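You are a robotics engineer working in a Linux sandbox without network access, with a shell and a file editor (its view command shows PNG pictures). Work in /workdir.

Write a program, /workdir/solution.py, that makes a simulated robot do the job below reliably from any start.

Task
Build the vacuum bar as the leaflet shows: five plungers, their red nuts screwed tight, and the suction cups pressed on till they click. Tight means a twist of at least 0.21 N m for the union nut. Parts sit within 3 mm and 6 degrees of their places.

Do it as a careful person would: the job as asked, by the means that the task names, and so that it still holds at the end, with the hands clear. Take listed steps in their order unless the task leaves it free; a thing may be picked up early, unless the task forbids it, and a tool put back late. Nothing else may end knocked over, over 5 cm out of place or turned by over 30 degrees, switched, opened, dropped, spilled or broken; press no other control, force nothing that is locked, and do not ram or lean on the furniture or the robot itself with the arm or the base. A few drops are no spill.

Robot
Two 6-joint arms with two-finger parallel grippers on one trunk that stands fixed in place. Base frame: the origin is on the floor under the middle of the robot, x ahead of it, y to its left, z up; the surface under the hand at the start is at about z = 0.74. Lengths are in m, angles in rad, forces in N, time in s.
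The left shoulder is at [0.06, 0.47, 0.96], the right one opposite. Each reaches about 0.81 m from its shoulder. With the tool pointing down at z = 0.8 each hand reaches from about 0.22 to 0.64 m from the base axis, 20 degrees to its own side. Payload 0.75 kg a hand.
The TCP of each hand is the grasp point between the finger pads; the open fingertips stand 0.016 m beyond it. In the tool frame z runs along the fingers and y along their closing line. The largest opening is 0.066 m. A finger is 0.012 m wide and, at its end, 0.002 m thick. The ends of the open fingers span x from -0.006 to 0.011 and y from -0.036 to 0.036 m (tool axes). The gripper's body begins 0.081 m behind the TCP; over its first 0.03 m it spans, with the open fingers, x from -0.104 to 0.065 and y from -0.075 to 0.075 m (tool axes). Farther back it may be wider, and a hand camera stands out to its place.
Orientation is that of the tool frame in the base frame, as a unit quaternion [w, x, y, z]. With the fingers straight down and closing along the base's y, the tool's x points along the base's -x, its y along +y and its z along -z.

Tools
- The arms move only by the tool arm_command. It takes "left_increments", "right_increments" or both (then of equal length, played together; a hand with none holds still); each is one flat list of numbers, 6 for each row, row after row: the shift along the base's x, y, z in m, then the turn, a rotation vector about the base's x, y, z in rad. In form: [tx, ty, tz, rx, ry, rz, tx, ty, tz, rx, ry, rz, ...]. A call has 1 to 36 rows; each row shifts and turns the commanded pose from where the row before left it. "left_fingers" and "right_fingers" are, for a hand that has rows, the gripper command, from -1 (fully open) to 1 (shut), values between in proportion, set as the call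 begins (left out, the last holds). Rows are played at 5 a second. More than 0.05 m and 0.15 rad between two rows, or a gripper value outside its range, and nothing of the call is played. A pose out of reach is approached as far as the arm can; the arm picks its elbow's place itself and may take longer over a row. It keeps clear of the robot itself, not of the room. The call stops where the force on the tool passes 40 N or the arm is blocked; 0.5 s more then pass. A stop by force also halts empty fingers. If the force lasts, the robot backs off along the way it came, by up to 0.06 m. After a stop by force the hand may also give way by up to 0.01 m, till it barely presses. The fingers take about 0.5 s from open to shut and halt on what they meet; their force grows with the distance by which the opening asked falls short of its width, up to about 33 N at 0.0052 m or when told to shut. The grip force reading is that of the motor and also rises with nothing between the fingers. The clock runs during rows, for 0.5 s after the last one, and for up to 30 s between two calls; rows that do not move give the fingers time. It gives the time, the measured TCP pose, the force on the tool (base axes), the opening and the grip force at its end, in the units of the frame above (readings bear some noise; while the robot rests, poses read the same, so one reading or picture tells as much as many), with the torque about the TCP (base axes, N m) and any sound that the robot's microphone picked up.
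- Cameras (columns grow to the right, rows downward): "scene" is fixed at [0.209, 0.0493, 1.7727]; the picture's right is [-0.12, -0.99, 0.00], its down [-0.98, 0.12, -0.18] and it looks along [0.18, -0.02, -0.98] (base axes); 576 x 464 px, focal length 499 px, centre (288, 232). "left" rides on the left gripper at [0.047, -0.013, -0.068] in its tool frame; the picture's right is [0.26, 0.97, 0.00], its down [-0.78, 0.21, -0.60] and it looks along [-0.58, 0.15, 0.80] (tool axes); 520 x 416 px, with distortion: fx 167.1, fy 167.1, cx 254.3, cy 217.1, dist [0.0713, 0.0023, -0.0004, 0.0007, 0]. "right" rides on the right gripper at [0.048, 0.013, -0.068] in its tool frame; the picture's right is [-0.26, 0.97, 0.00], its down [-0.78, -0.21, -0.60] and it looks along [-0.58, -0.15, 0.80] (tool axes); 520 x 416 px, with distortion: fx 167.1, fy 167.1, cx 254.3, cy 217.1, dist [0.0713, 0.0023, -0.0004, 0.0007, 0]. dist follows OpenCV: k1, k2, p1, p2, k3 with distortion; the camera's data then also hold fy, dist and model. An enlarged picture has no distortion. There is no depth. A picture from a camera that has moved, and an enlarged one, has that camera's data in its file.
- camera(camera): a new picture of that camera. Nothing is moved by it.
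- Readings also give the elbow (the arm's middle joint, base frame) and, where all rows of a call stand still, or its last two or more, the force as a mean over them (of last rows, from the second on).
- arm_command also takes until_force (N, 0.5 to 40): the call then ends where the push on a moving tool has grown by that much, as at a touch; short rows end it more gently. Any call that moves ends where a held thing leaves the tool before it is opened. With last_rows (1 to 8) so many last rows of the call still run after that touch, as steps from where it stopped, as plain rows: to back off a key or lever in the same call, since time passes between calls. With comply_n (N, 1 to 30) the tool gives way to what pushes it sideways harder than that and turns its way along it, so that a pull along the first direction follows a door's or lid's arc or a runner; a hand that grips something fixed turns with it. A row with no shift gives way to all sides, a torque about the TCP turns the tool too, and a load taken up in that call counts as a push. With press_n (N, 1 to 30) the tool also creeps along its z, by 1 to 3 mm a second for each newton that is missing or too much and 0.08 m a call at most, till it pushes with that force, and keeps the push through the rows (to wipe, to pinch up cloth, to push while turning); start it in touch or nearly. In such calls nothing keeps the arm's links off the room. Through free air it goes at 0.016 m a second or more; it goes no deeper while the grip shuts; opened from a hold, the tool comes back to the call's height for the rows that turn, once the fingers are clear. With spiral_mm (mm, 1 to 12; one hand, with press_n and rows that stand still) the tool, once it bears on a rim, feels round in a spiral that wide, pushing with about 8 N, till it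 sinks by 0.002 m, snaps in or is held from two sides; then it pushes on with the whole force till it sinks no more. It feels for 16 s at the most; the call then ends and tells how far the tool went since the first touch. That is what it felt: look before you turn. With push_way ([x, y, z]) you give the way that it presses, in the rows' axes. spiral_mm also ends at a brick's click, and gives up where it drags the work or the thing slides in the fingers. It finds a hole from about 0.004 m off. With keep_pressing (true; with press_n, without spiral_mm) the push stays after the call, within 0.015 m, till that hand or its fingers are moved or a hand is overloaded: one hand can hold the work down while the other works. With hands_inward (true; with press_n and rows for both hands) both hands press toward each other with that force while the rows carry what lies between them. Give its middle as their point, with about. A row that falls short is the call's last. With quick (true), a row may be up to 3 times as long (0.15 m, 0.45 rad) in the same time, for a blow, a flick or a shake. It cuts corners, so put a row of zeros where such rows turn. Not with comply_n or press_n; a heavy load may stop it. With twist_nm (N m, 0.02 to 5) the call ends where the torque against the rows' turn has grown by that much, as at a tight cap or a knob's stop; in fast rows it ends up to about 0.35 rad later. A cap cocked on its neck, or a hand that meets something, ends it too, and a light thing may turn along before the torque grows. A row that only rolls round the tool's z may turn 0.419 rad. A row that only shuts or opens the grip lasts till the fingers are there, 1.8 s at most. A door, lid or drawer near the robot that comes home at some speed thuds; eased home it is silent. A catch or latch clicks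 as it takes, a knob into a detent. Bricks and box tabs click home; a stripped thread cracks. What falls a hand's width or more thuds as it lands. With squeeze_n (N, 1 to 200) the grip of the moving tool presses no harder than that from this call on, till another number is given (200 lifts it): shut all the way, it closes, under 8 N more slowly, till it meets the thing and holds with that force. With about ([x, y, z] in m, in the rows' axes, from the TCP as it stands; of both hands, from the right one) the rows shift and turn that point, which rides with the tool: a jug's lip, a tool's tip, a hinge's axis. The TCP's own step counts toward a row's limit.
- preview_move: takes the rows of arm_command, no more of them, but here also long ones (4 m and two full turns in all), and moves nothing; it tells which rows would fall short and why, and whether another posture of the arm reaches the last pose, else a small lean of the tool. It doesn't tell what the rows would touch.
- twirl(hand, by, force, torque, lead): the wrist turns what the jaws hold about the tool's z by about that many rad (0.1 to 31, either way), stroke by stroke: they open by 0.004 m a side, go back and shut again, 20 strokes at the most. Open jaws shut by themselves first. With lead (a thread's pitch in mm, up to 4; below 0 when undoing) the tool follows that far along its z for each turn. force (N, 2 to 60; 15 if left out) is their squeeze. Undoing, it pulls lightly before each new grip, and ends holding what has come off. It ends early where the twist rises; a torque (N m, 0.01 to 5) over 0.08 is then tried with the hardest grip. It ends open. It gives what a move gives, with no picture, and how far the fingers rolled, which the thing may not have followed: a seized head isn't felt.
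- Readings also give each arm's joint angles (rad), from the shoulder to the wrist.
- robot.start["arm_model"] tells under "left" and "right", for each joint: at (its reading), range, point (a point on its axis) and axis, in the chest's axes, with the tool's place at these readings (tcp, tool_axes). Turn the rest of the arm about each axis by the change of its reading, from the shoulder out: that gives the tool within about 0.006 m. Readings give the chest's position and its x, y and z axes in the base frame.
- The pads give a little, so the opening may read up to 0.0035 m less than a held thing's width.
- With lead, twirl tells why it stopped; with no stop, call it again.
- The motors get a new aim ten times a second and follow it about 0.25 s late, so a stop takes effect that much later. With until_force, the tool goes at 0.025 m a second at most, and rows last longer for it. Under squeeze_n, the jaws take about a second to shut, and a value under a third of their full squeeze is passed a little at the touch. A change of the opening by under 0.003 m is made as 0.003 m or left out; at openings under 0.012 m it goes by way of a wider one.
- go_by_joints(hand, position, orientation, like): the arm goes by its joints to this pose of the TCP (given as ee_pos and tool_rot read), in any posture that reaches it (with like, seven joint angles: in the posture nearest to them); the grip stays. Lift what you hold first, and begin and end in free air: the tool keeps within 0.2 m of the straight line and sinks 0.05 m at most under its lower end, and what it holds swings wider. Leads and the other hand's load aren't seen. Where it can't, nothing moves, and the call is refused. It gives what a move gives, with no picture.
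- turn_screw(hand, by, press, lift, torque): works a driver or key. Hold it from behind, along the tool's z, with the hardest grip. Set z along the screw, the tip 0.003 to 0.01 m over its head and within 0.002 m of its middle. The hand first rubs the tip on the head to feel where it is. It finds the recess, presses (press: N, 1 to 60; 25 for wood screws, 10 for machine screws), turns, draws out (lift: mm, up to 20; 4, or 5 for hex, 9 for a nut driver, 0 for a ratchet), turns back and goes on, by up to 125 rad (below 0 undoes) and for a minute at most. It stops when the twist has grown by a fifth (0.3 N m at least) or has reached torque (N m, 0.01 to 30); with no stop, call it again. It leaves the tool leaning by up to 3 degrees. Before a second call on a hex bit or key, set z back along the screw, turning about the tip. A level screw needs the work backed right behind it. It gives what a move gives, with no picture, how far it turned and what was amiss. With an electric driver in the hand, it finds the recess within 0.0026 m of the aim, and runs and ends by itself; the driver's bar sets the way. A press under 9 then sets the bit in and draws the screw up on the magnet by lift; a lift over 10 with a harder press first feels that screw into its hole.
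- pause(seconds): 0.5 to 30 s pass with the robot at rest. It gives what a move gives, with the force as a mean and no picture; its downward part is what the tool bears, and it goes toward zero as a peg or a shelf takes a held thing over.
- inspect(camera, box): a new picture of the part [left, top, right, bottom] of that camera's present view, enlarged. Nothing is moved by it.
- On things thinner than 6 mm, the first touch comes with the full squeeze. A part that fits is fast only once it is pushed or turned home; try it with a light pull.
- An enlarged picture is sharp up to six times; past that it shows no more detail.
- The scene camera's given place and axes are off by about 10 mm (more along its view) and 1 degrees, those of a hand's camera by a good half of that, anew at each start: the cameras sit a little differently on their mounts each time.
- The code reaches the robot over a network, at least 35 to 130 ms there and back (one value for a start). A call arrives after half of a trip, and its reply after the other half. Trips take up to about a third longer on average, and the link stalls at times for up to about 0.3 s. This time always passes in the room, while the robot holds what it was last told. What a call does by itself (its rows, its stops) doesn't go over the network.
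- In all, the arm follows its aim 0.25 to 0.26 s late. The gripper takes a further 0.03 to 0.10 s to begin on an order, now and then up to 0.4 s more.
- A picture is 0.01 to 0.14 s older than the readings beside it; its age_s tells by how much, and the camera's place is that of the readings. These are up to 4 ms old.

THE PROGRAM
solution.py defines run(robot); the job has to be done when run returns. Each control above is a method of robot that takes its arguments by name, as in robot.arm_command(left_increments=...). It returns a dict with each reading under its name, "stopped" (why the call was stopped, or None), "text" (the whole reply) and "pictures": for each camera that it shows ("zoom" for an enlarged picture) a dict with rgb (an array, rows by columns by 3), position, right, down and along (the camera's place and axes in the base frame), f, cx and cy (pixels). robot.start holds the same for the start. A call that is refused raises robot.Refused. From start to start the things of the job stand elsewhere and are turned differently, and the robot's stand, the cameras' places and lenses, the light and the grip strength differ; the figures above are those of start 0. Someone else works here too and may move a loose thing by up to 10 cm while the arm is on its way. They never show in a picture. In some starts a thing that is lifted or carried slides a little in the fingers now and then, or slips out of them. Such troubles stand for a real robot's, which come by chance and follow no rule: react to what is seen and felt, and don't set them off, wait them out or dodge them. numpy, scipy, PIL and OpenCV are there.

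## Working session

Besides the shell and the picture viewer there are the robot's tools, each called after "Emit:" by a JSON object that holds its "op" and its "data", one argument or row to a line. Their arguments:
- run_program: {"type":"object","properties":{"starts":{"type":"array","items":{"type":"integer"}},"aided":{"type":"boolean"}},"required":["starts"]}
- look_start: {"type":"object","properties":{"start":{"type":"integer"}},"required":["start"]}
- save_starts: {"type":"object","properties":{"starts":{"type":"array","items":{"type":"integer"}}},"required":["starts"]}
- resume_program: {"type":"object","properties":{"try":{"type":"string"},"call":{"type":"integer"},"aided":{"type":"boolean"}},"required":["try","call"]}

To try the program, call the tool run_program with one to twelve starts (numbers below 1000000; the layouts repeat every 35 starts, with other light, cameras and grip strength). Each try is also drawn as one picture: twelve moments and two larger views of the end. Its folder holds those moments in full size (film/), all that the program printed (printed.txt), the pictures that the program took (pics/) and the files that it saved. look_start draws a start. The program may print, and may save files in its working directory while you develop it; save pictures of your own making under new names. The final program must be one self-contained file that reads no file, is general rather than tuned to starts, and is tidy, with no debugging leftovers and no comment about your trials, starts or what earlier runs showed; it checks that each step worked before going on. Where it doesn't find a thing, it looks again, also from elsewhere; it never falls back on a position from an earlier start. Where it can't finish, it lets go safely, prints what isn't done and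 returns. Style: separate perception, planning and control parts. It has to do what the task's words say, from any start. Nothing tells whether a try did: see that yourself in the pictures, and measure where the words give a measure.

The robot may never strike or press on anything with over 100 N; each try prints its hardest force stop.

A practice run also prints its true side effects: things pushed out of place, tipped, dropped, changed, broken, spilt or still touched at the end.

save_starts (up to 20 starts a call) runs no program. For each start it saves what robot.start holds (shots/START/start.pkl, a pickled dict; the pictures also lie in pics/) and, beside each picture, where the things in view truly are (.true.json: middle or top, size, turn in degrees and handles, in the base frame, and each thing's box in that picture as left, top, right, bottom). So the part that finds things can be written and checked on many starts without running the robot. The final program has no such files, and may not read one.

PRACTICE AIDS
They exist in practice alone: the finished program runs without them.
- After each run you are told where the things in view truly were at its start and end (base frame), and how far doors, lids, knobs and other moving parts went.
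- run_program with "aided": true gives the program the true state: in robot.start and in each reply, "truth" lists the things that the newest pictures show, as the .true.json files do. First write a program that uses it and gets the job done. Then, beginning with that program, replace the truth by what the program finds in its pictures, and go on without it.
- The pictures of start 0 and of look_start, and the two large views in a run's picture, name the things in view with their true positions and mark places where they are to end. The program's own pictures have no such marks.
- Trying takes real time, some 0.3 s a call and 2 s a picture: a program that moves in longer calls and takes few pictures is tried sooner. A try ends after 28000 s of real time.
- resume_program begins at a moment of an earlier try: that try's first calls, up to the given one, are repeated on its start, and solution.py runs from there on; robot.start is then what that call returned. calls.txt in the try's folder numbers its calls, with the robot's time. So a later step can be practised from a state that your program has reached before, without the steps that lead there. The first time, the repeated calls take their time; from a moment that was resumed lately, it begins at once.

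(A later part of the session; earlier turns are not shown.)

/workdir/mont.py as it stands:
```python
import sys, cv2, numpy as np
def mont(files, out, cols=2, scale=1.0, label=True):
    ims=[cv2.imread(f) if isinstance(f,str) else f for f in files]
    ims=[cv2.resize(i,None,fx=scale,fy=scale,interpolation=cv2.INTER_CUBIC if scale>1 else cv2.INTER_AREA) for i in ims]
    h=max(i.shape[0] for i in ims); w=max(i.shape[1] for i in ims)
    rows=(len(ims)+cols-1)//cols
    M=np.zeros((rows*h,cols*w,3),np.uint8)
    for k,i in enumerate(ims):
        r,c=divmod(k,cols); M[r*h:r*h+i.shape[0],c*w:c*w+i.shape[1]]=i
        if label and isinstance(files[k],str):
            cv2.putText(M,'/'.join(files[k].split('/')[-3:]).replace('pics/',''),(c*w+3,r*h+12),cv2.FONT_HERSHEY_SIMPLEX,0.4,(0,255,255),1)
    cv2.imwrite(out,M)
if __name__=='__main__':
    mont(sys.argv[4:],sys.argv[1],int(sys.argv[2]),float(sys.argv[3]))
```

View /workdir/runs/025_start31/film.png

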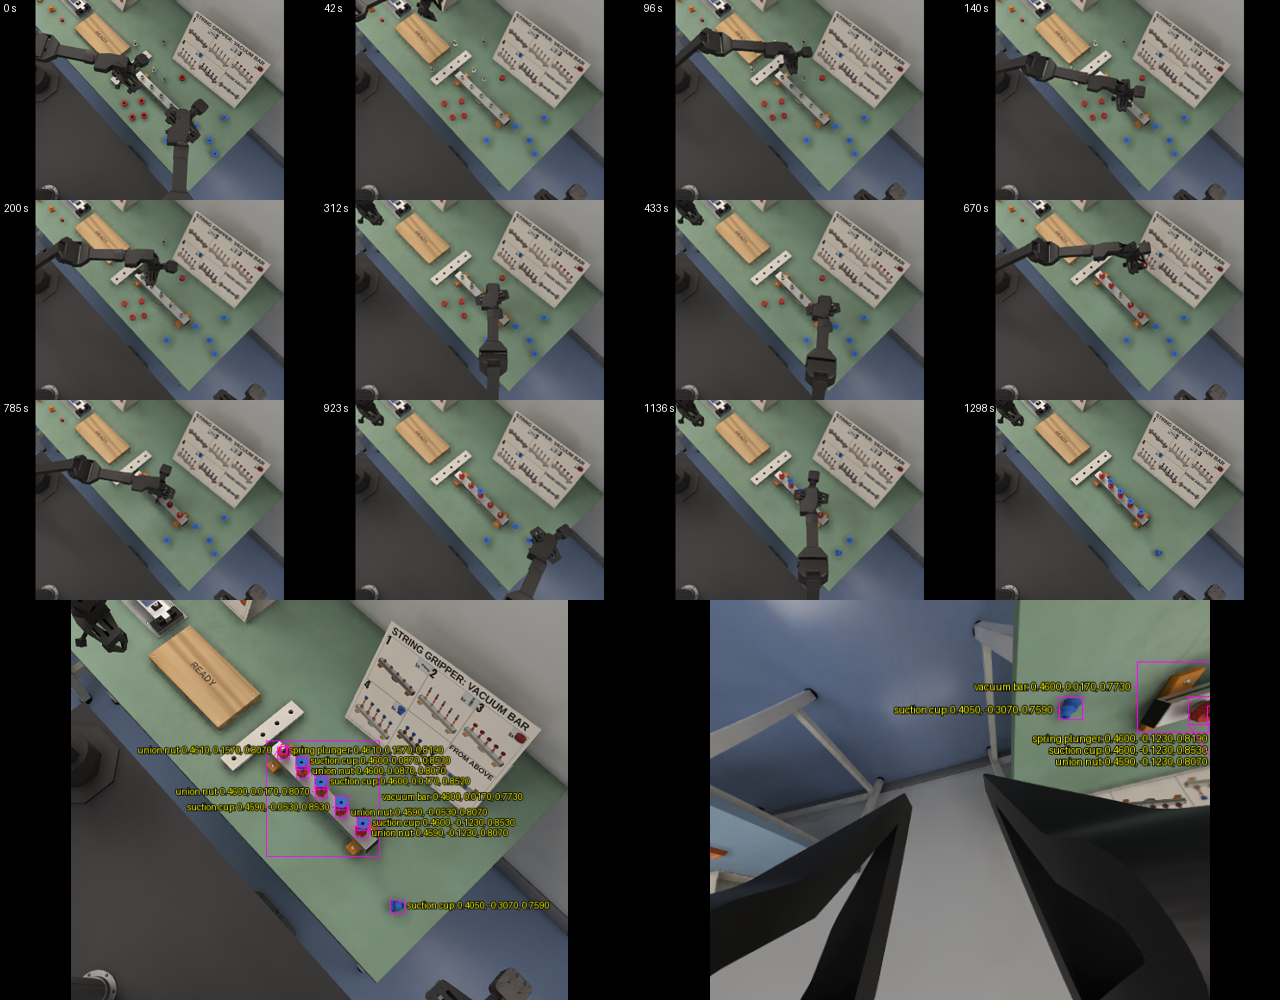

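```bash
cd /workdir; ls runs/025_start31; ls runs/025_start31/pics | wc -l; ls runs/025_start31/film; head -5 runs/025_start31/calls.txt; grep -n -i "stop\|thud\|force" runs/025_start31/calls.txt | head -20
```

```text
calls.txt
film
film.png
pics
printed.txt
solution.py
742
00_0s.png
01_42s.png
02_96s.png
03_140s.png
04_200s.png
05_312s.png
06_433s.png
07_670s.png
08_785s.png
09_923s.png
10_1136s.png
11_1298s.png
1 4.3 s arm_command
2 6.3 s arm_command
3 7.9 s arm_command
4 8.0 s camera
5 8.1 s inspect
```

```bash
cd /workdir; ls runs/025_start31/pics | grep png | awk 'NR%1==0' | tail -130 | tr '\n' ' '; echo; awk '{print}' runs/025_start31/calls.txt | sed -n '560,925p' | awk '{printf "%s:%s:%s ", $1,$2,substr($4,1,3)}'
```

```text
740_right.png 741_zoom.png 743_right.png 744_zoom.png 746_right.png 747_zoom.png 748_zoom.png 751_right.png 752_zoom.png 753_zoom.png 755_right.png 756_zoom.png 758_right.png 759_zoom.png 761_right.png 762_zoom.png 763_zoom.png 765_right.png 767_right.png 770_left.png 771_zoom.png 773_left.png 774_zoom.png 776_left.png 777_zoom.png 779_left.png 782_left.png 784_left.png 785_zoom.png 787_left.png 789_left.png 791_left.png 792_zoom.png 794_left.png 795_zoom.png 796_zoom.png 798_left.png 799_zoom.png 800_zoom.png 802_left.png 803_zoom.png 804_zoom.png 806_left.png 807_zoom.png 809_left.png 810_zoom.png 811_zoom.png 813_zoom.png 818_zoom.png 820_zoom.png 823_zoom.png 825_zoom.png 828_zoom.png 833_zoom.png 836_zoom.png 840_right.png 841_zoom.png 843_zoom.png 848_zoom.png 850_zoom.png 852_zoom.png 854_zoom.png 857_zoom.png 859_zoom.png 863_zoom.png 865_zoom.png 869_zoom.png 872_right.png 873_zoom.png 874_zoom.png 876_zoom.png 881_zoom.png 883_zoom.png 885_zoom.png 887_zoom.png 890_zoom.png 893_zoom.png 896_zoom.png 898_right.png 900_right.png 901_zoom.png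 903_right.png 904_zoom.png 905_zoom.png 907_right.png 908_zoom.png 909_zoom.png 911_right.png 912_zoom.png 914_right.png 915_zoom.png 916_zoom.png 919_right.png 920_zoom.png 922_right.png 923_zoom.png 925_right.png 926_zoom.png 928_right.png 930_right.png 931_zoom.png 933_right.png 934_zoom.png 936_right.png 938_right.png 941_left.png 942_zoom.png 944_left.png 945_zoom.png 947_left.png 948_zoom.png 950_left.png 952_left.png 954_left.png 955_zoom.png 958_left.png 960_left.png 962_left.png 963_zoom.png 965_left.png 966_zoom.png 967_zoom.png 969_left.png 970_zoom.png 971_zoom.png 973_left.png 974_zoom.png 975_zoom.png 977_left.png 978_zoom.png 
560:776.6:arm 561:778.0:arm 562:778.2:ins 563:783.4:arm 564:783.5:ins 565:784.6:arm 566:785.4:arm 567:786.2:arm 568:787.6:arm 569:788.4:arm 570:793.2:arm 571:794.0:arm 572:795.4:arm 573:795.5:ins 574:800.6:arm 575:800.7:ins 576:802.4:arm 577:803.2:arm 578:808.0:arm 579:808.9:arm 580:810.3:arm 581:810.4:ins 582:811.7:arm 583:816.5:arm 584:816.6:ins 585:817.6:arm 586:819.0:arm 587:819.9:arm 588:824.7:arm 589:825.5:arm 590:826.7:arm 591:826.8:ins 592:828.1:arm 593:832.9:arm 594:833.0:ins 595:834.6:arm 596:835.5:arm 597:840.3:arm 598:841.1:arm 599:842.5:arm 600:842.5:ins 601:847.7:arm 602:847.8:ins 603:849.5:arm 604:850.3:arm 605:851.2:arm 606:852.2:arm 607:853.2:arm 608:854.2:arm 609:855.3:arm 610:856.3:arm 611:857.3:arm 612:858.3:arm 613:859.3:arm 614:860.3:arm 615:861.3:arm 616:862.3:arm 617:863.1:arm 618:864.3:arm 619:864.4:ins 620:867.0:arm 621:874.8:arm 622:879.5:arm 623:879.6:cam 624:879.8:ins 625:880.9:ins 626:883.3:arm 627:883.4:ins 628:884.5:arm 629:885.5:arm 630:889.1:arm 631:891.7:arm 632:891.8:ins 633:895.0:arm 634:895.1:ins 635:897.8:arm 636:897.9:ins 637:899.3:arm 638:899.4:ins 639:901.1:arm 640:901.2:ins 641:902.8:arm 642:902.9:ins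 643:905.5:arm 644:906.5:arm 645:906.6:ins 646:908.2:arm 647:909.0:arm 648:909.8:arm 649:910.6:arm 650:910.6:ins 651:912.3:arm 652:914.1:arm 653:914.2:ins 654:916.6:arm 655:922.9:arm 656:923.0:cam 657:923.2:ins 658:925.5:arm 659:925.6:ins 660:928.2:arm 661:928.3:cam 662:928.5:ins 663:932.6:arm 664:932.7:cam 665:932.9:ins 666:939.5:arm 667:939.6:cam 668:939.7:ins 669:940.0:ins 670:940.9:cam 671:941.0:ins 672:941.3:ins 673:943.0:arm 674:943.0:cam 675:943.1:ins 676:943.4:ins 677:950.1:arm 678:950.2:cam 679:950.4:ins 680:955.3:arm 681:955.4:cam 682:957.5:arm 683:957.6:cam 684:957.7:ins 685:962.2:arm 686:962.3:cam 687:962.5:ins 688:966.4:arm 689:966.5:cam 690:966.8:ins 691:971.0:arm 692:971.0:cam 693:971.2:ins 694:971.5:ins 695:975.1:arm 696:975.1:cam 697:975.3:ins 698:975.6:ins 699:979.5:arm 700:979.6:cam 701:979.7:ins 702:983.4:arm 703:983.5:cam 704:983.6:ins 705:987.1:arm 706:987.2:cam 707:987.3:ins 708:987.6:ins 709:993.0:arm 710:993.1:cam 711:997.3:arm 712:997.3:cam 713:1001.1:arm 714:1004.6:arm 715:1004.7:cam 716:1004.8:ins 717:1008.9:arm 718:1009.0:cam 719:1009.1:ins 720:1012.7:arm 721:1012.8:cam 722:1012.9:ins 723:1019.0:arm 724:1019.1:cam 725:1023.2:arm 726:1023.3:cam 727:1025.5:arm 728:1025.6:cam 729:1025.7:ins 730:1030.3:arm 731:1030.5:cam 732:1034.0:arm 733:1034.1:cam 734:1037.7:arm 735:1037.8:cam 736:1037.9:ins 737:1041.1:arm 738:1041.2:cam 739:1041.3:ins 740:1041.6:ins 741:1045.5:arm 742:1045.5:cam 743:1045.7:ins 744:1046.0:ins 745:1049.8:arm 746:1049.9:cam 747:1050.0:ins 748:1050.6:ins 749:1054.4:arm 750:1054.5:cam 751:1054.6:ins 752:1060.3:arm 753:1060.4:cam 754:1060.7:ins 755:1061.5:ins 756:1063.9:arm 757:1064.0:ins 758:1065.1:arm 759:1066.1:arm 760:1069.3:arm 761:1071.9:arm 762:1072.0:ins 763:1076.6:arm 764:1076.7:ins 765:1079.5:arm 766:1079.6:ins 767:1081.0:arm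 768:1081.1:ins 769:1083.4:arm 770:1084.4:arm 771:1084.5:ins 772:1086.0:arm 773:1086.8:arm 774:1087.6:arm 775:1088.4:arm 776:1088.5:ins 777:1089.8:arm 778:1091.2:arm 779:1091.3:ins 780:1093.8:arm 781:1100.1:arm 782:1104.1:arm 783:1104.2:cam 784:1104.4:ins 785:1106.9:arm 786:1107.0:ins 787:1108.1:arm 788:1109.1:arm 789:1112.7:arm 790:1115.3:arm 791:1115.4:ins 792:1118.6:arm 793:1118.7:ins 794:1121.4:arm 795:1121.5:ins 796:1123.1:arm 797:1123.2:ins 798:1125.5:arm 799:1126.5:arm 800:1126.6:ins 801:1128.0:arm 802:1128.1:ins 803:1129.5:arm 804:1130.3:arm 805:1131.1:arm 806:1131.2:ins 807:1132.6:arm 808:1132.7:ins 809:1134.2:arm 810:1136.5:arm 811:1136.6:ins 812:1139.2:arm 813:1143.2:arm 814:1143.3:cam 815:1143.5:ins 816:1144.5:ins 817:1147.0:arm 818:1147.2:ins 819:1148.3:arm 820:1149.3:arm 821:1152.7:arm 822:1155.3:arm 823:1155.4:ins 824:1158.6:arm 825:1158.7:ins 826:1160.9:arm 827:1161.0:ins 828:1162.6:arm 829:1162.7:ins 830:1165.4:arm 831:1166.4:arm 832:1166.5:ins 833:1167.9:arm 834:1168.7:arm 835:1168.8:ins 836:1170.3:arm 837:1172.2:arm 838:1172.2:ins 839:1175.0:arm 840:1175.1:cam 841:1179.4:arm 842:1179.5:cam 843:1179.7:ins 844:1183.3:arm 845:1183.4:cam 846:1183.6:ins 847:1184.0:ins 848:1187.3:arm 849:1187.4:cam 850:1187.5:ins 851:1187.8:ins 852:1191.9:arm 853:1192.0:cam 854:1192.1:ins 855:1195.4:arm 856:1195.6:cam 857:1195.7:ins 858:1196.1:ins 859:1200.3:arm 860:1200.4:cam 861:1200.6:ins 862:1204.8:arm 863:1204.9:cam 864:1205.1:ins 865:1210.1:arm 866:1210.2:cam 867:1210.3:ins 868:1212.7:arm 869:1212.8:cam 870:1217.0:arm 871:1217.1:cam 872:1217.3:ins 873:1224.0:arm 874:1224.1:cam 875:1224.3:ins 876:1228.5:arm 877:1228.6:cam 878:1232.6:arm 879:1232.7:cam 880:1236.5:arm 881:1240.0:arm 882:1240.0:cam 883:1240.4:ins 884:1244.6:arm 885:1244.7:cam 886:1244.8:ins 887:1248.5:arm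 888:1248.6:cam 889:1248.7:ins 890:1254.9:arm 891:1255.0:cam 892:1259.3:arm 893:1259.4:cam 894:1261.6:arm 895:1261.7:cam 896:1261.8:ins 897:1266.4:arm 898:1266.4:cam 899:1269.9:arm 900:1270.0:cam 901:1273.7:arm 902:1273.8:cam 903:1273.9:ins 904:1277.1:arm 905:1277.2:cam 906:1277.3:ins 907:1277.6:ins 908:1281.7:arm 909:1281.8:cam 910:1281.9:ins 911:1282.3:ins 912:1286.2:arm 913:1286.3:cam 914:1286.4:ins 915:1287.1:ins 916:1291.0:arm 917:1291.1:cam 918:1291.2:ins 919:1293.2:arm 920:1298.0:arm 
```

```bash
cd /workdir; cat src/i_eye.py | sed -n 30,280p; cat src/d_dims.py
```

```text
        half = size / 2 * np.clip(np.max((high - low) / size), 1 / 6, 0.7)
        middle = np.clip((low + high) / 2, half, size - half)
        box = [int(round(value)) for value in np.r_[middle - half, middle + half]]
        return self.view_of(self.robot.inspect(camera=self.hand.name, box=box)["pictures"]["zoom"])

    def zoom_on(self, bodies, margin):
        ends = [body.point(height) for body in bodies for height in (0, body.shape.height)]
        return self.zoom(ends, max(body.shape.radius for body in bodies) + margin)

    def expected(self, thing):
        """The body of a thing, in the camera's frame."""
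        return self.world.body(thing).seen_from(self.hand.camera)

    def in_hand(self):
        """What the fingers hold, in the camera's frame."""
        return [self.hand.held.seen_from(self.world.mount(self.hand.name))] if self.hand.held else []

    def screen(self, bodies=(), bar=True):
        """A test for the points behind the fingers, the bar or some bodies (all in the camera's frame)."""
        tests = [finger_shadow(self.world.mount(self.hand.name), self.hand.gap)] + [body.hides for body in bodies]
        if bar and self.world.bar_known:
            tests.append(bar_shadow(self.hand.camera.inverse() @ self.world.bar_frame()))
        return lambda points: np.any([test(points) for test in tests], axis=0)

    def screen_for(self, thing, more=()):
        """A test for the points of a thing that anything else hides."""
        camera, sight = self.hand.camera, unit(self.expected(thing).mark)
        others = [body.seen_from(camera) for body in self.world.bodies([thing])]
        near = [body for body in others if length(cross(sight, body.mark)) < 0.06]
        return self.screen(near + self.in_hand() + list(more), bar=isinstance(thing, Part))

    def believable(self, fit, share=0.5, score=GOOD):
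        return fit is not None and fit.score > score and fit.share > share

    def clearest(self, fits, share=0.5):
        """The best of some fits, or None if even that isn't clear."""
        fits = [fit for fit in fits if self.believable(fit, share, self.CLEAR)]
        return max(fits, key=lambda fit: fit.score, default=None)

    def match(self, candidates):
        return self.world.match(self.hand.name, self.hand.angles, candidates)

    def tell(self, pairs):
        self.world.update(self.hand.name, self.hand.angles, pairs)

    def calibrate(self):
        """Measures the camera's place on the hand by the fingers, at two openings."""
        shots, nominal = [], self.hand.arm.mount
        for gap in (20 * MM, MAX_GAP):
            self.hand.grip(gap, rest=3)
            tips = nominal.into(np.vstack([finger_corners(self.hand.gap, side, back=20) for side in (-1, 1)]))
            shots += [(self.wide(), self.hand.gap), (self.zoom(tips, 14 * MM), self.hand.gap)]
        score, change, information = max((fit_mount(shots, nominal, np.r_[0, 0, depth, 0, 0, 0])
                                          for depth in (-12 * MM, 0, 12 * MM)), key=lambda fit: fit[0])
        if score > 0.5:
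            self.world.take_mount(self.hand.name, change, information / 4)
            self.calibrated = True

    @property
    def doubt(self):
        """By how much the camera may lean otherwise than it is thought to."""
        return self.world.tilt_spread(self.hand.name, self.hand.angles)

    def locate_far(self, view, guesses, reach, hidden, lean_spread=0.0):
        """Locates a body whose distance is only as sure as the camera's lean."""
        doubt = self.doubt
        depth_spread = np.hypot(3 * MM, doubt * length(guesses[0].mark))
        return locate(view, guesses, reach, depth_spread, np.hypot(lean_spread, doubt), hidden)

    def swung(self, body, degrees):
        """A body (camera's frame), turned about the upright by each of some angles."""
        return [body.moved(body.mark, rot(turn * DEG * self.hand.camera.R[2]) @ body.axis) for turn in degrees]

    def sharpen(self, view, fit, hidden):
        """Tries the rough fit of a lying body in finer steps of its direction."""
        return fit and locate(view, self.swung(fit.body, range(-9, 10, 3)), 3 * MM, 4 * MM, 4 * DEG, hidden)

    def scan(self):
        """Measures the known things in a wide view, and takes a closer look at any new ones."""
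        world, view = self.world, self.wide()
        self.sight_bar(view)
        camera, hidden = self.hand.camera, self.screen(self.in_hand())
        leads = find_leads(view, camera, world.table_z)
        fits = [self.locate_far(view, resting(shape, camera, camera.into(point), world.table_z, [UP]), 4 * MM, hidden)
                for shape, point in leads if shape is not PLUNGER]
        upright = [part for part in world.loose if world.body(part).upright]
        self.tell(self.match([(part, fit) for part in upright for fit in fits
                              if self.clearest([fit], 0.8) and fit.body.shape is part.shape]))
        world.floor_views.append((self.hand.name, self.hand.angles, self.hand.gap, view.colours.bare()))
        world.loose = [part for part in world.loose if not self.gone(part, view)]
        for shape, point in leads:
            in_the_way = length((point - self.hand.pose.p)[:2]) < 0.13
            if (world.missing(shape) or in_the_way) and not self.explained(shape, camera.into(point)):
                self.examine(shape, camera.into(point))

    def fit_stacks(self, place):
        """Looks for the stacks of a bar at some (x, y, yaw, table's level): (stack, fit) pairs, and how many failed."""
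        world, hidden = self.world, self.screen(self.in_hand(), bar=False)
        state = world.state.copy()
        state[world.stacks[0].slots] = place
        guesses = {stack: stack.body(state).seen_from(self.hand.camera) for stack in world.stacks}
        guesses = {stack: guess for stack, guess in guesses.items() if Outline(self.lens, guess, hidden).share > 0.8}
        if len(guesses) < 2:
            return [], 1
        view = self.zoom_on(guesses.values(), 14 * MM)
        pairs = [(stack, self.locate_far(view, [guess], 14 * MM, hidden)) for stack, guess in guesses.items()]
        pairs = [(stack, fit) for stack, fit in pairs if self.believable(fit, 0.7)]
        return pairs, len(guesses) - len(pairs)

    def sight_bar(self, view):
        """Measures the bar by its stacks: where it should be, or else where its colours show in a wide view."""
        world = self.world
        place = world.state[world.stacks[0].slots]
        pairs, failed = self.fit_stacks(place) if world.bar_known else ([], 1)
        if failed:
            steps = min(round(self.doubt / DEG), 4)
            rough = find_bar(view, self.hand.camera, world.table_z + np.arange(-steps, steps + 1) * 10 * MM)
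            if rough is not None and length((rough - place) * [1, 1, 0.14, 1]) > 10 * MM:
                pairs, place = max((pairs, place), (self.fit_stacks(rough)[0], rough), key=lambda way: len(way[0]))
        if len(pairs) > 1:
            if not world.bar_known or len(self.match(pairs)) < max(2, len(pairs) - 1):
                world.reset(world.bar, place[:3], [0.02, 0.02, 0.1])
            world.bar_known = world.bar_sure = True
            self.tell(self.match(pairs))

    def gone(self, part, view):
        """Whether the bare table shows where a part should be."""
        body = self.world.body(part)
        points = np.vstack([body.point(height) + 5 * MM * circle(6) for height in (5 * MM, body.shape.spot)])
        near = length(self.expected(part).mark) < 0.4
        return near and share_in(view, self.hand.camera, view.colours.table, points) == 1

    def explained(self, shape, point):
        """Whether a spot of colour (camera's frame) belongs to a known thing."""
        parts = self.world.loose + [part for stack in self.world.stacks for part in stack.parts]
        bodies = [self.expected(part) for part in parts if part.shape is shape] + self.in_hand()
        return any(length(cross(unit(point), body.point(body.shape.spot))) < 0.018 for body in bodies)

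    def examine(self, shape, point):
        """Enlarges a spot of colour (camera's frame), and adopts the part if it is one, however it lies."""
        camera, table_z = self.hand.camera, self.world.table_z
        margin, reach = (55 * MM, 4 * MM) if shape is PLUNGER else (32 * MM, 8 * MM)
        view, hidden = self.zoom([point], margin), self.screen()

        def best(axes, lean):
            guesses = [guess for guess in resting(shape, camera, point, table_z, axes)
                       if Outline(view, guess, hidden).share > (0.55 if shape is PLUNGER else 0.35)]
            return self.locate_far(view, guesses, reach, hidden, lean) if guesses else None

        rough = best(shape.sides(36), 3 * DEG)
        fits = [best(shape.ends, 0.0), rough, self.sharpen(view, rough, hidden)]
        if shape is PLUNGER and rough and not self.clearest(fits):
            dips = np.outer(np.arange(-45, 46, 10) * DEG, unit(cross(point, rough.body.axis)))
            propped = best([camera.R @ rot(dip) @ rough.body.axis for dip in dips], 4 * DEG)
            fits.append(self.sharpen(view, propped, hidden))
        fit = self.clearest(fits)
        if fit and (fit.score > self.SURE or table_beside(view, fit.body) > 0.15):
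            self.adopt(fit)

    def adopt(self, fit):
        """Enters a part that lies on the table into the world."""
        shape, camera = fit.body.shape, self.hand.camera
        seen = fit.body.placed_by(camera)
        axis = shape.settled(seen.axis)
        mark = on_level(camera, fit.body.mark, self.world.table_z + shape.level(axis, shape.mark))
        self.tell([(self.world.add_part(seen.moved(mark, axis), 0.05), fit)])

    def shows(self, thing, share=0.35):
        """Whether enough of a thing should be in view for measuring it."""
        return Outline(self.lens, self.expected(thing), self.screen_for(thing)).share > share

    def take(self, thing, fit):
        """Takes in a close fit. It has to be a clear one to show that a thing has moved."""
        if not self.believable(fit, 0.15):
            return self.believable(fit, 0.4, self.FAINT) and bool(self.match([(thing, fit)]))
        if not self.match([(thing, fit)]):
            if fit.score * fit.share < 0.3:
                return False
            self.world.unsettle(thing, 10 * MM)
        self.tell([(thing, fit)])
        return True

    def sight(self, thing, view=None):
        """Measures a known thing closely. False if it isn't seen where it should be."""
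        guess, hidden = self.expected(thing), self.screen_for(thing)
        view = view or self.zoom_on([guess], self.REACH)
        if not self.world.body(thing).lying:
            return self.take(thing, locate(view, [guess], self.REACH, 4 * MM, hidden=hidden))
        rough = locate(view, self.swung(guess, range(-20, 21, 10)), self.REACH, 4 * MM, 4 * DEG, hidden)
        fit = self.sharpen(view, rough, hidden)
        if self.believable(fit, 0.15):
            thing.axis = thing.shape.settled(self.hand.camera.R @ fit.body.axis)
        return self.take(thing, fit)

    def sight_held(self, view=None, blockers=()):
        """Measures how the held part sits in the fingers. False if it isn't seen there."""
        mount, held = self.world.mount(self.hand.name), self.hand.held
        view = view or self.zoom_on(self.in_hand(), 8 * MM)
        hidden = self.screen([self.expected(thing) for thing in blockers], bar=False)
        forms = [held.squashed(share * Y) for share in (np.arange(4) * 0.055 if held.shape is CUP else [0])]
        fits = []
        for turns, reach, step in (([-6, 0, 6], 3 * MM, 1), (range(-88, 89, 8), 9 * MM, 2)):
            swings = [Pose(np.zeros(3), np.eye(3)).turned(turn * DEG * Y, PINCH) for turn in turns]
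            guesses = [form.placed_by(mount.inverse() @ swing) for swing in swings for form in forms[::step]]
            fits.append(locate(view, guesses, reach, reach / 2, 3 * DEG, hidden))
            fit = self.clearest(fits, 0.25)
            if fit and fit.score > self.SURE:
                break
        if not fit and self.believable(fits[0], 0.5, self.FAINT):
            fit = fits[0]
        if fit:
            self.hand.held = fit.body.placed_by(mount)
        return fit is not None

    def sight_both(self, stack):
        """Measures the held part and a stack; for a hidden one, its neighbours too. False if no stack is seen."""
        view = self.zoom_on(self.in_hand() + [self.expected(stack)], 4 * MM)
        self.sight_held(view, [stack])
        seen = self.sight(stack, view)
        if not (seen and stack.parts) and not self.shows(stack, 0.35 if seen else 0.55):
            others = sorted(self.world.stacks, key=lambda other: abs(other.number - stack.number))[1:]
            for other in list(filter(self.shows, others))[:2]:
                seen |= self.sight(other)
        return seen

    def sight_top(self, stack, highest):
        """Measures the level of the nut or cup that tops a stack. False if it isn't seen there."""
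        top, camera = stack.parts[-1], self.hand.camera
        shape, up = top.shape, camera.R[2]
        if shape is CUP:
            poses = [(shape.home + MM, axis) for axis in (UP, *(UP + 0.11 * circle(6)))]
        else:
            poses = [(level, UP) for level in np.arange(shape.home, highest + 6 * MM, 6 * MM)]
        guesses = [Body(shape, self.world.body(stack).point(level), axis).seen_from(camera) for level, axis in poses]
        view = self.zoom_on([self.expected(stack), guesses[-1]], self.REACH)
        fit = locate(view, guesses, self.REACH, 4 * MM, 4 * DEG * (shape is CUP), self.screen_for(stack))
        if not self.believable(fit, 0.25):
            return False
        foot = fit.body.foot
        top.level = camera.out(foot)[2] - self.world.body(stack).foot[2]
        top.axis = camera.R @ fit.body.axis
        below = locate(view, [Body(stack.shape_of(stack.parts[:-1]), foot - top.level * up, up)], 4 * MM, 2 * MM,
                       hidden=self.screen_for(stack, [fit.body]))
        if self.believable(below, 0.25):
            outward = foot - (foot @ up) * up
            top.level = (foot * (below.body.foot @ outward) / (foot @ outward) - below.body.foot) @ up
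        top.level = max(top.level, shape.home - MM)
        return self.take(top, fit)
PLUNGER = Shape(
    "plunger",
    corners=[(0, 0), (5, 0), (5.95, 0.7), (5.95, 15.8), (9, 16.3), (9, 17.8), (8.3, 18.7), (5.45, 18.7), (5.45, 37.5),
             (6, 37.5), (6, 48.7), (5.2, 49.8), (3.85, 49.8), (3.85, 56.9), (3, 57.8), (0, 57.8)],
    rims=[(5.95, 0.7), (9, 16.3), (9, 17.8), (8.3, 18.7), (6, 37.5), (6, 48.7), (3.85, 49.8), (3.85, 56.9), (3, 57.8)],
    flanks=[(5.95, 0.7, 5.95, 15.8), (6, 37.5, 6, 48.7), (3.85, 49.8, 3.85, 56.9)],
    mark=42, paint=("brass", 2, 54), tilts=(0, 95.6), waist=(43, 12), home=1.9)
NUT = Shape(
    "nut",
    corners=[(10, 0), (14.8, 0), (14.8, 13.7), (6.35, 13.7), (6.35, 9.7), (10, 9.7)],
    rims=[(10, 0), (14.8, 0), (14.8, 13.7), (6.35, 13.7), (6.35, 9.7)],
    flanks=[(14.8, 0, 14.8, 13.7)],
    mark=12, paint=("red", 11, 7), tilts=(0, 90, 180), waist=(7, 29.4), home=12, slack=0.7)
CUP = Shape(
    "cup",
    corners=[(0, 0), (8.9, 0), (8.9, 10.6), (12.85, 12.6), (9.4, 15.1), (12.85, 17.6), (9.1, 19.8), (14.95, 24.7),
             (14.3, 24.8), (3.7, 21.2), (0, 21.2)],
    rims=[(8.9, 0), (12.85, 12.6), (12.85, 17.6), (14.95, 24.7), (3.7, 21.2)],
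    flanks=[(8.9, 0, 8.9, 10.6), (9.1, 19.8, 14.95, 24.7)],
    mark=20, paint=("blue", 9, 15), tilts=(0, 80.5, 180), waist=(14, 30), home=51.5)
SOCKET = Shape(
    "socket",
    corners=[(6.35, 0), (9.6, 0), (9.6, 9.3), (9.8, 9.3), (9.6, 18), (6.35, 18)],
    rims=[(9.6, 0), (9.8, 9.3), (9.6, 18), (6.35, 18)],
    flanks=[(9.6, 0, 9.6, 9.3), (9.8, 9.3, 9.8, 17)], mark=16)
SNAG = Shape("snag", corners=[(0, 0), (3, 0), (3, 20), (0, 20)], rims=[(3, 20)], flanks=[], mark=0)  # felt, not seen
ORDER = (PLUNGER, NUT, CUP)  # as they go on a socket

BAR_TOP = 48 * MM  # above the table
SOCKET_PITCH = 70 * MM
```

```bash
cd /workdir; P=runs/025_start31/pics; python3 mont.py tmp/m.png 4 0.75 $P/900_right.png $P/901_zoom.png $P/903_right.png $P/904_zoom.png $P/905_zoom.png $P/907_right.png $P/908_zoom.png $P/909_zoom.png $P/912_zoom.png $P/915_zoom.png $P/916_zoom.png $P/920_zoom.png $P/923_zoom.png $P/926_zoom.png $P/931_zoom.png $P/934_zoom.png; ls $P | grep png | sed -n '235,262p' | tr '\n' ' '
```

```text
729_zoom.png 730_zoom.png 732_right.png 733_zoom.png 735_right.png 737_right.png 738_zoom.png 740_right.png 741_zoom.png 743_right.png 744_zoom.png 746_right.png 747_zoom.png 748_zoom.png 751_right.png 752_zoom.png 753_zoom.png 755_right.png 756_zoom.png 758_right.png 759_zoom.png 761_right.png 762_zoom.png 763_zoom.png 765_right.png 767_right.png 770_left.png 771_zoom.png 
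```

View /workdir/tmp/m.png

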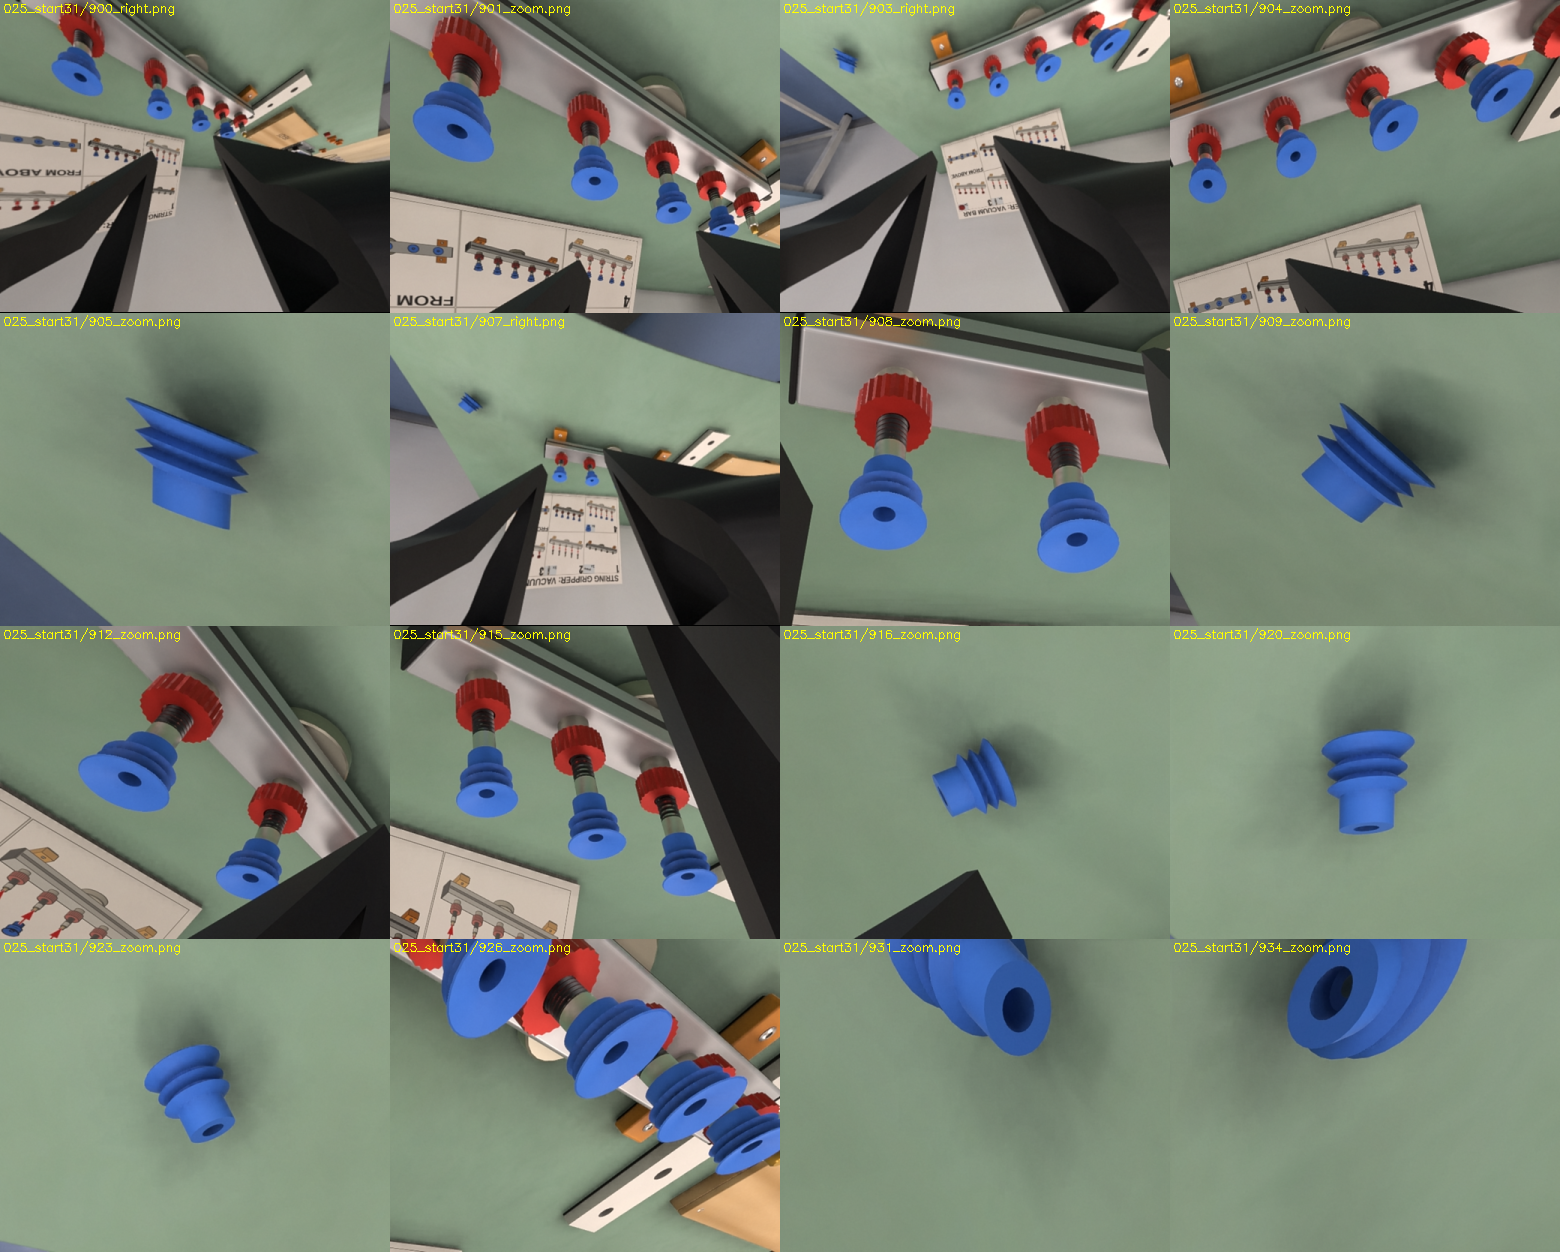

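```bash
cd /workdir; P=runs/025_start31/pics; ls $P | grep png | awk -F_ '$1>=560 && $1<=730' | tr '\n' ' '; grep -n "" runs/025_start31/calls.txt | sed -n '500,560p' | awk '{printf "%s:%s:%s ", $1,$2,substr($4,1,3)}'; cat $P/909_zoom.json | head -30
```

```text
560_zoom.png 561_zoom.png 564_zoom.png 569_zoom.png 571_zoom.png 573_zoom.png 575_zoom.png 577_zoom.png 582_zoom.png 585_zoom.png 593_zoom.png 595_zoom.png 601_zoom.png 604_zoom.png 612_zoom.png 614_zoom.png 624_zoom.png 626_zoom.png 632_zoom.png 635_zoom.png 643_zoom.png 646_zoom.png 652_zoom.png 654_zoom.png 671_zoom.png 676_right.png 677_zoom.png 678_zoom.png 680_zoom.png 685_zoom.png 687_zoom.png 689_zoom.png 691_zoom.png 693_zoom.png 695_zoom.png 698_zoom.png 703_zoom.png 706_zoom.png 710_right.png 711_zoom.png 713_zoom.png 715_right.png 716_zoom.png 718_right.png 719_zoom.png 721_right.png 722_zoom.png 723_zoom.png 724_right.png 725_zoom.png 726_zoom.png 728_right.png 729_zoom.png 730_zoom.png 500:500:690.6:arm 501:501:690.7:ins 502:502:693.1:arm 503:503:693.9:arm 504:504:695.3:arm 505:505:697.9:arm 506:506:698.0:ins 507:507:698.1:ins 508:508:698.6:cam 509:509:698.7:ins 510:510:703.8:arm 511:511:703.9:cam 512:512:704.0:ins 513:513:704.3:ins 514:514:706.6:arm 515:515:706.7:ins 516:516:707.9:arm 517:517:708.9:arm 518:518:710.2:arm 519:519:713.1:arm 520:520:713.1:ins 521:521:715.3:arm 522:522:715.4:ins 523:523:717.5:arm 524:524:717.5:ins 525:525:718.8:arm 526:526:718.9:ins 527:527:721.6:arm 528:528:721.7:ins 529:529:723.8:arm 530:530:725.8:arm 531:531:726.6:arm 532:532:728.0:arm 533:533:728.1:ins 534:534:730.6:arm 535:535:734.5:arm 536:536:734.6:ins 537:537:736.3:arm 538:538:737.7:arm 539:539:738.5:arm 540:540:743.4:arm 541:541:744.4:arm 542:542:745.8:arm 543:543:745.9:ins 544:544:751.0:arm 545:545:751.1:ins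 546:546:752.9:arm 547:547:753.6:arm 548:548:758.5:arm 549:549:759.3:arm 550:550:760.7:arm 551:551:760.8:ins 552:552:762.0:arm 553:553:766.9:arm 554:554:767.0:ins 555:555:768.0:arm 556:556:768.8:arm 557:557:770.2:arm 558:558:771.0:arm 559:559:775.8:arm 560:560:776.6:arm {"position": [0.2688, -0.1463, 1.0504], "right": [-0.2705, 0.9617, 0.0446], "down": [0.6862, 0.1602, 0.7095], "along": [0.6752, 0.2225, -0.7033], "f": 1053.6, "cx": 1131.5, "cy": 770.0, "age_s": 0.041}
```

```bash
cd /workdir; P=runs/025_start31/pics; python3 mont.py tmp/m.png 4 0.75 $P/676_right.png $P/678_zoom.png $P/680_zoom.png $P/685_zoom.png $P/710_right.png $P/711_zoom.png $P/713_zoom.png $P/715_right.png $P/718_right.png $P/721_right.png $P/723_zoom.png $P/726_zoom.png; ls $P | grep png | awk -F_ '$1>=500 && $1<=561' | tr '\n' ' '; grep -n "" runs/025_start31/calls.txt | sed -n '470,500p' | awk '{printf "%s:%s:%s ", $1,$2,substr($4,1,3)}'
```

```text
500_zoom.png 502_zoom.png 509_zoom.png 511_zoom.png 522_zoom.png 525_left.png 526_zoom.png 527_zoom.png 529_zoom.png 534_zoom.png 537_zoom.png 539_zoom.png 541_zoom.png 543_zoom.png 549_zoom.png 554_zoom.png 555_zoom.png 556_left.png 557_zoom.png 559_left.png 560_zoom.png 561_zoom.png 470:470:649.2:arm 471:471:650.0:arm 472:472:650.8:arm 473:473:651.6:arm 474:474:653.0:arm 475:475:653.1:ins 476:476:655.6:arm 477:477:659.8:arm 478:478:659.9:cam 479:479:660.1:ins 480:480:661.4:ins 481:481:663.7:arm 482:482:663.8:ins 483:483:665.0:arm 484:484:666.0:arm 485:485:667.4:arm 486:486:670.0:arm 487:487:670.1:ins 488:488:673.9:arm 489:489:674.0:ins 490:490:675.8:arm 491:491:675.9:ins 492:492:677.1:arm 493:493:677.2:ins 494:494:679.7:arm 495:495:679.8:ins 496:496:681.9:arm 497:497:683.9:arm 498:498:685.3:arm 499:499:687.1:arm 500:500:690.6:arm 
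```

View /workdir/tmp/m.png

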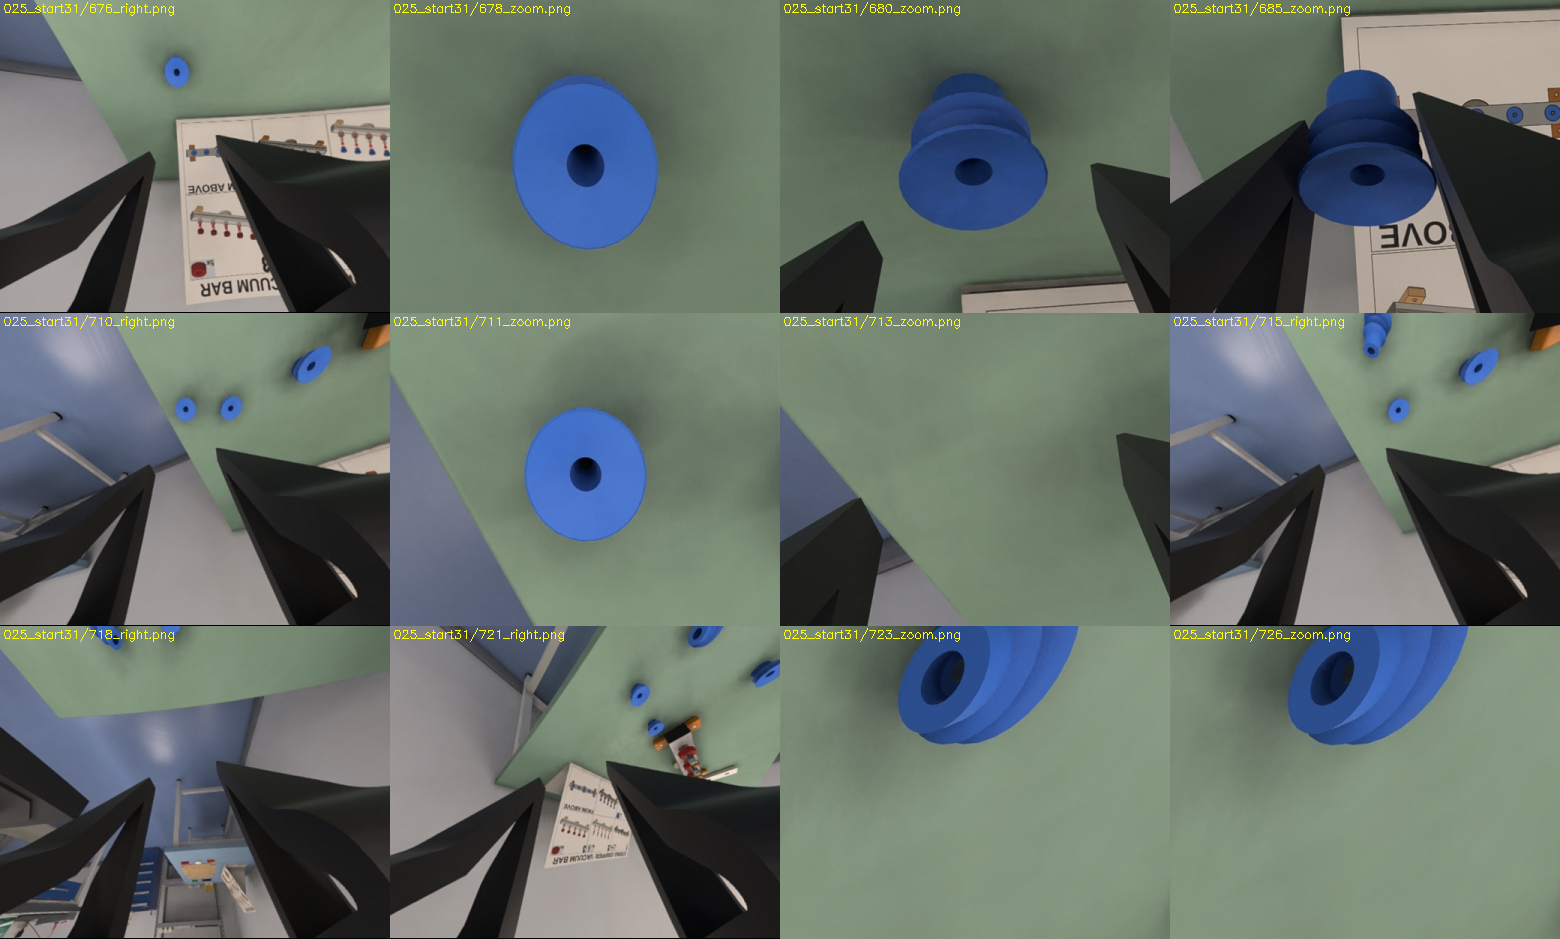

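```bash
cd /workdir; P=runs/025_start31/pics; python3 mont.py tmp/m.png 4 0.75 $P/525_left.png $P/527_zoom.png $P/529_zoom.png $P/534_zoom.png $P/537_zoom.png $P/539_zoom.png $P/541_zoom.png $P/543_zoom.png $P/549_zoom.png $P/554_zoom.png $P/555_zoom.png $P/556_left.png $P/557_zoom.png $P/559_left.png $P/561_zoom.png $P/564_zoom.png; for i in 541 543 549 554 556; do cat $P/${i}_*.json | cut -c1-170; echo; done
```

```text
{"position": [0.3748, -0.0241, 0.8931], "right": [-0.412, 0.8844, -0.2195], "down": [0.1413, 0.2999, 0.9434], "along": [0.9001, 0.3577, -0.2485], "f": 397.7, "cx": 228.3,

{"position": [0.3726, -0.0235, 0.8752], "right": [-0.4083, 0.8863, -0.2188], "down": [0.143, 0.2988, 0.9436], "along": [0.9016, 0.3539, -0.2487], "f": 455.0, "cx": 233.1,

{"position": [0.2365, -0.0665, 0.7987], "right": [0.011, 0.9744, -0.2248], "down": [0.2582, 0.2144, 0.942], "along": [0.9661, -0.0685, -0.2491], "f": 666.0, "cx": 226.5, 

{"position": [0.2463, -0.0667, 0.9304], "right": [0.0058, 0.9748, -0.2231], "down": [0.2488, 0.2146, 0.9445], "along": [0.9685, -0.061, -0.2413], "f": 717.2, "cx": 76.3, 

{"position": [0.2463, -0.0667, 0.9308], "right": [0.0058, 0.9747, -0.2237], "down": [0.2487, 0.2152, 0.9444], "along": [0.9685, -0.0611, -0.2411], "f": 167.1, "cx": 254.3
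```

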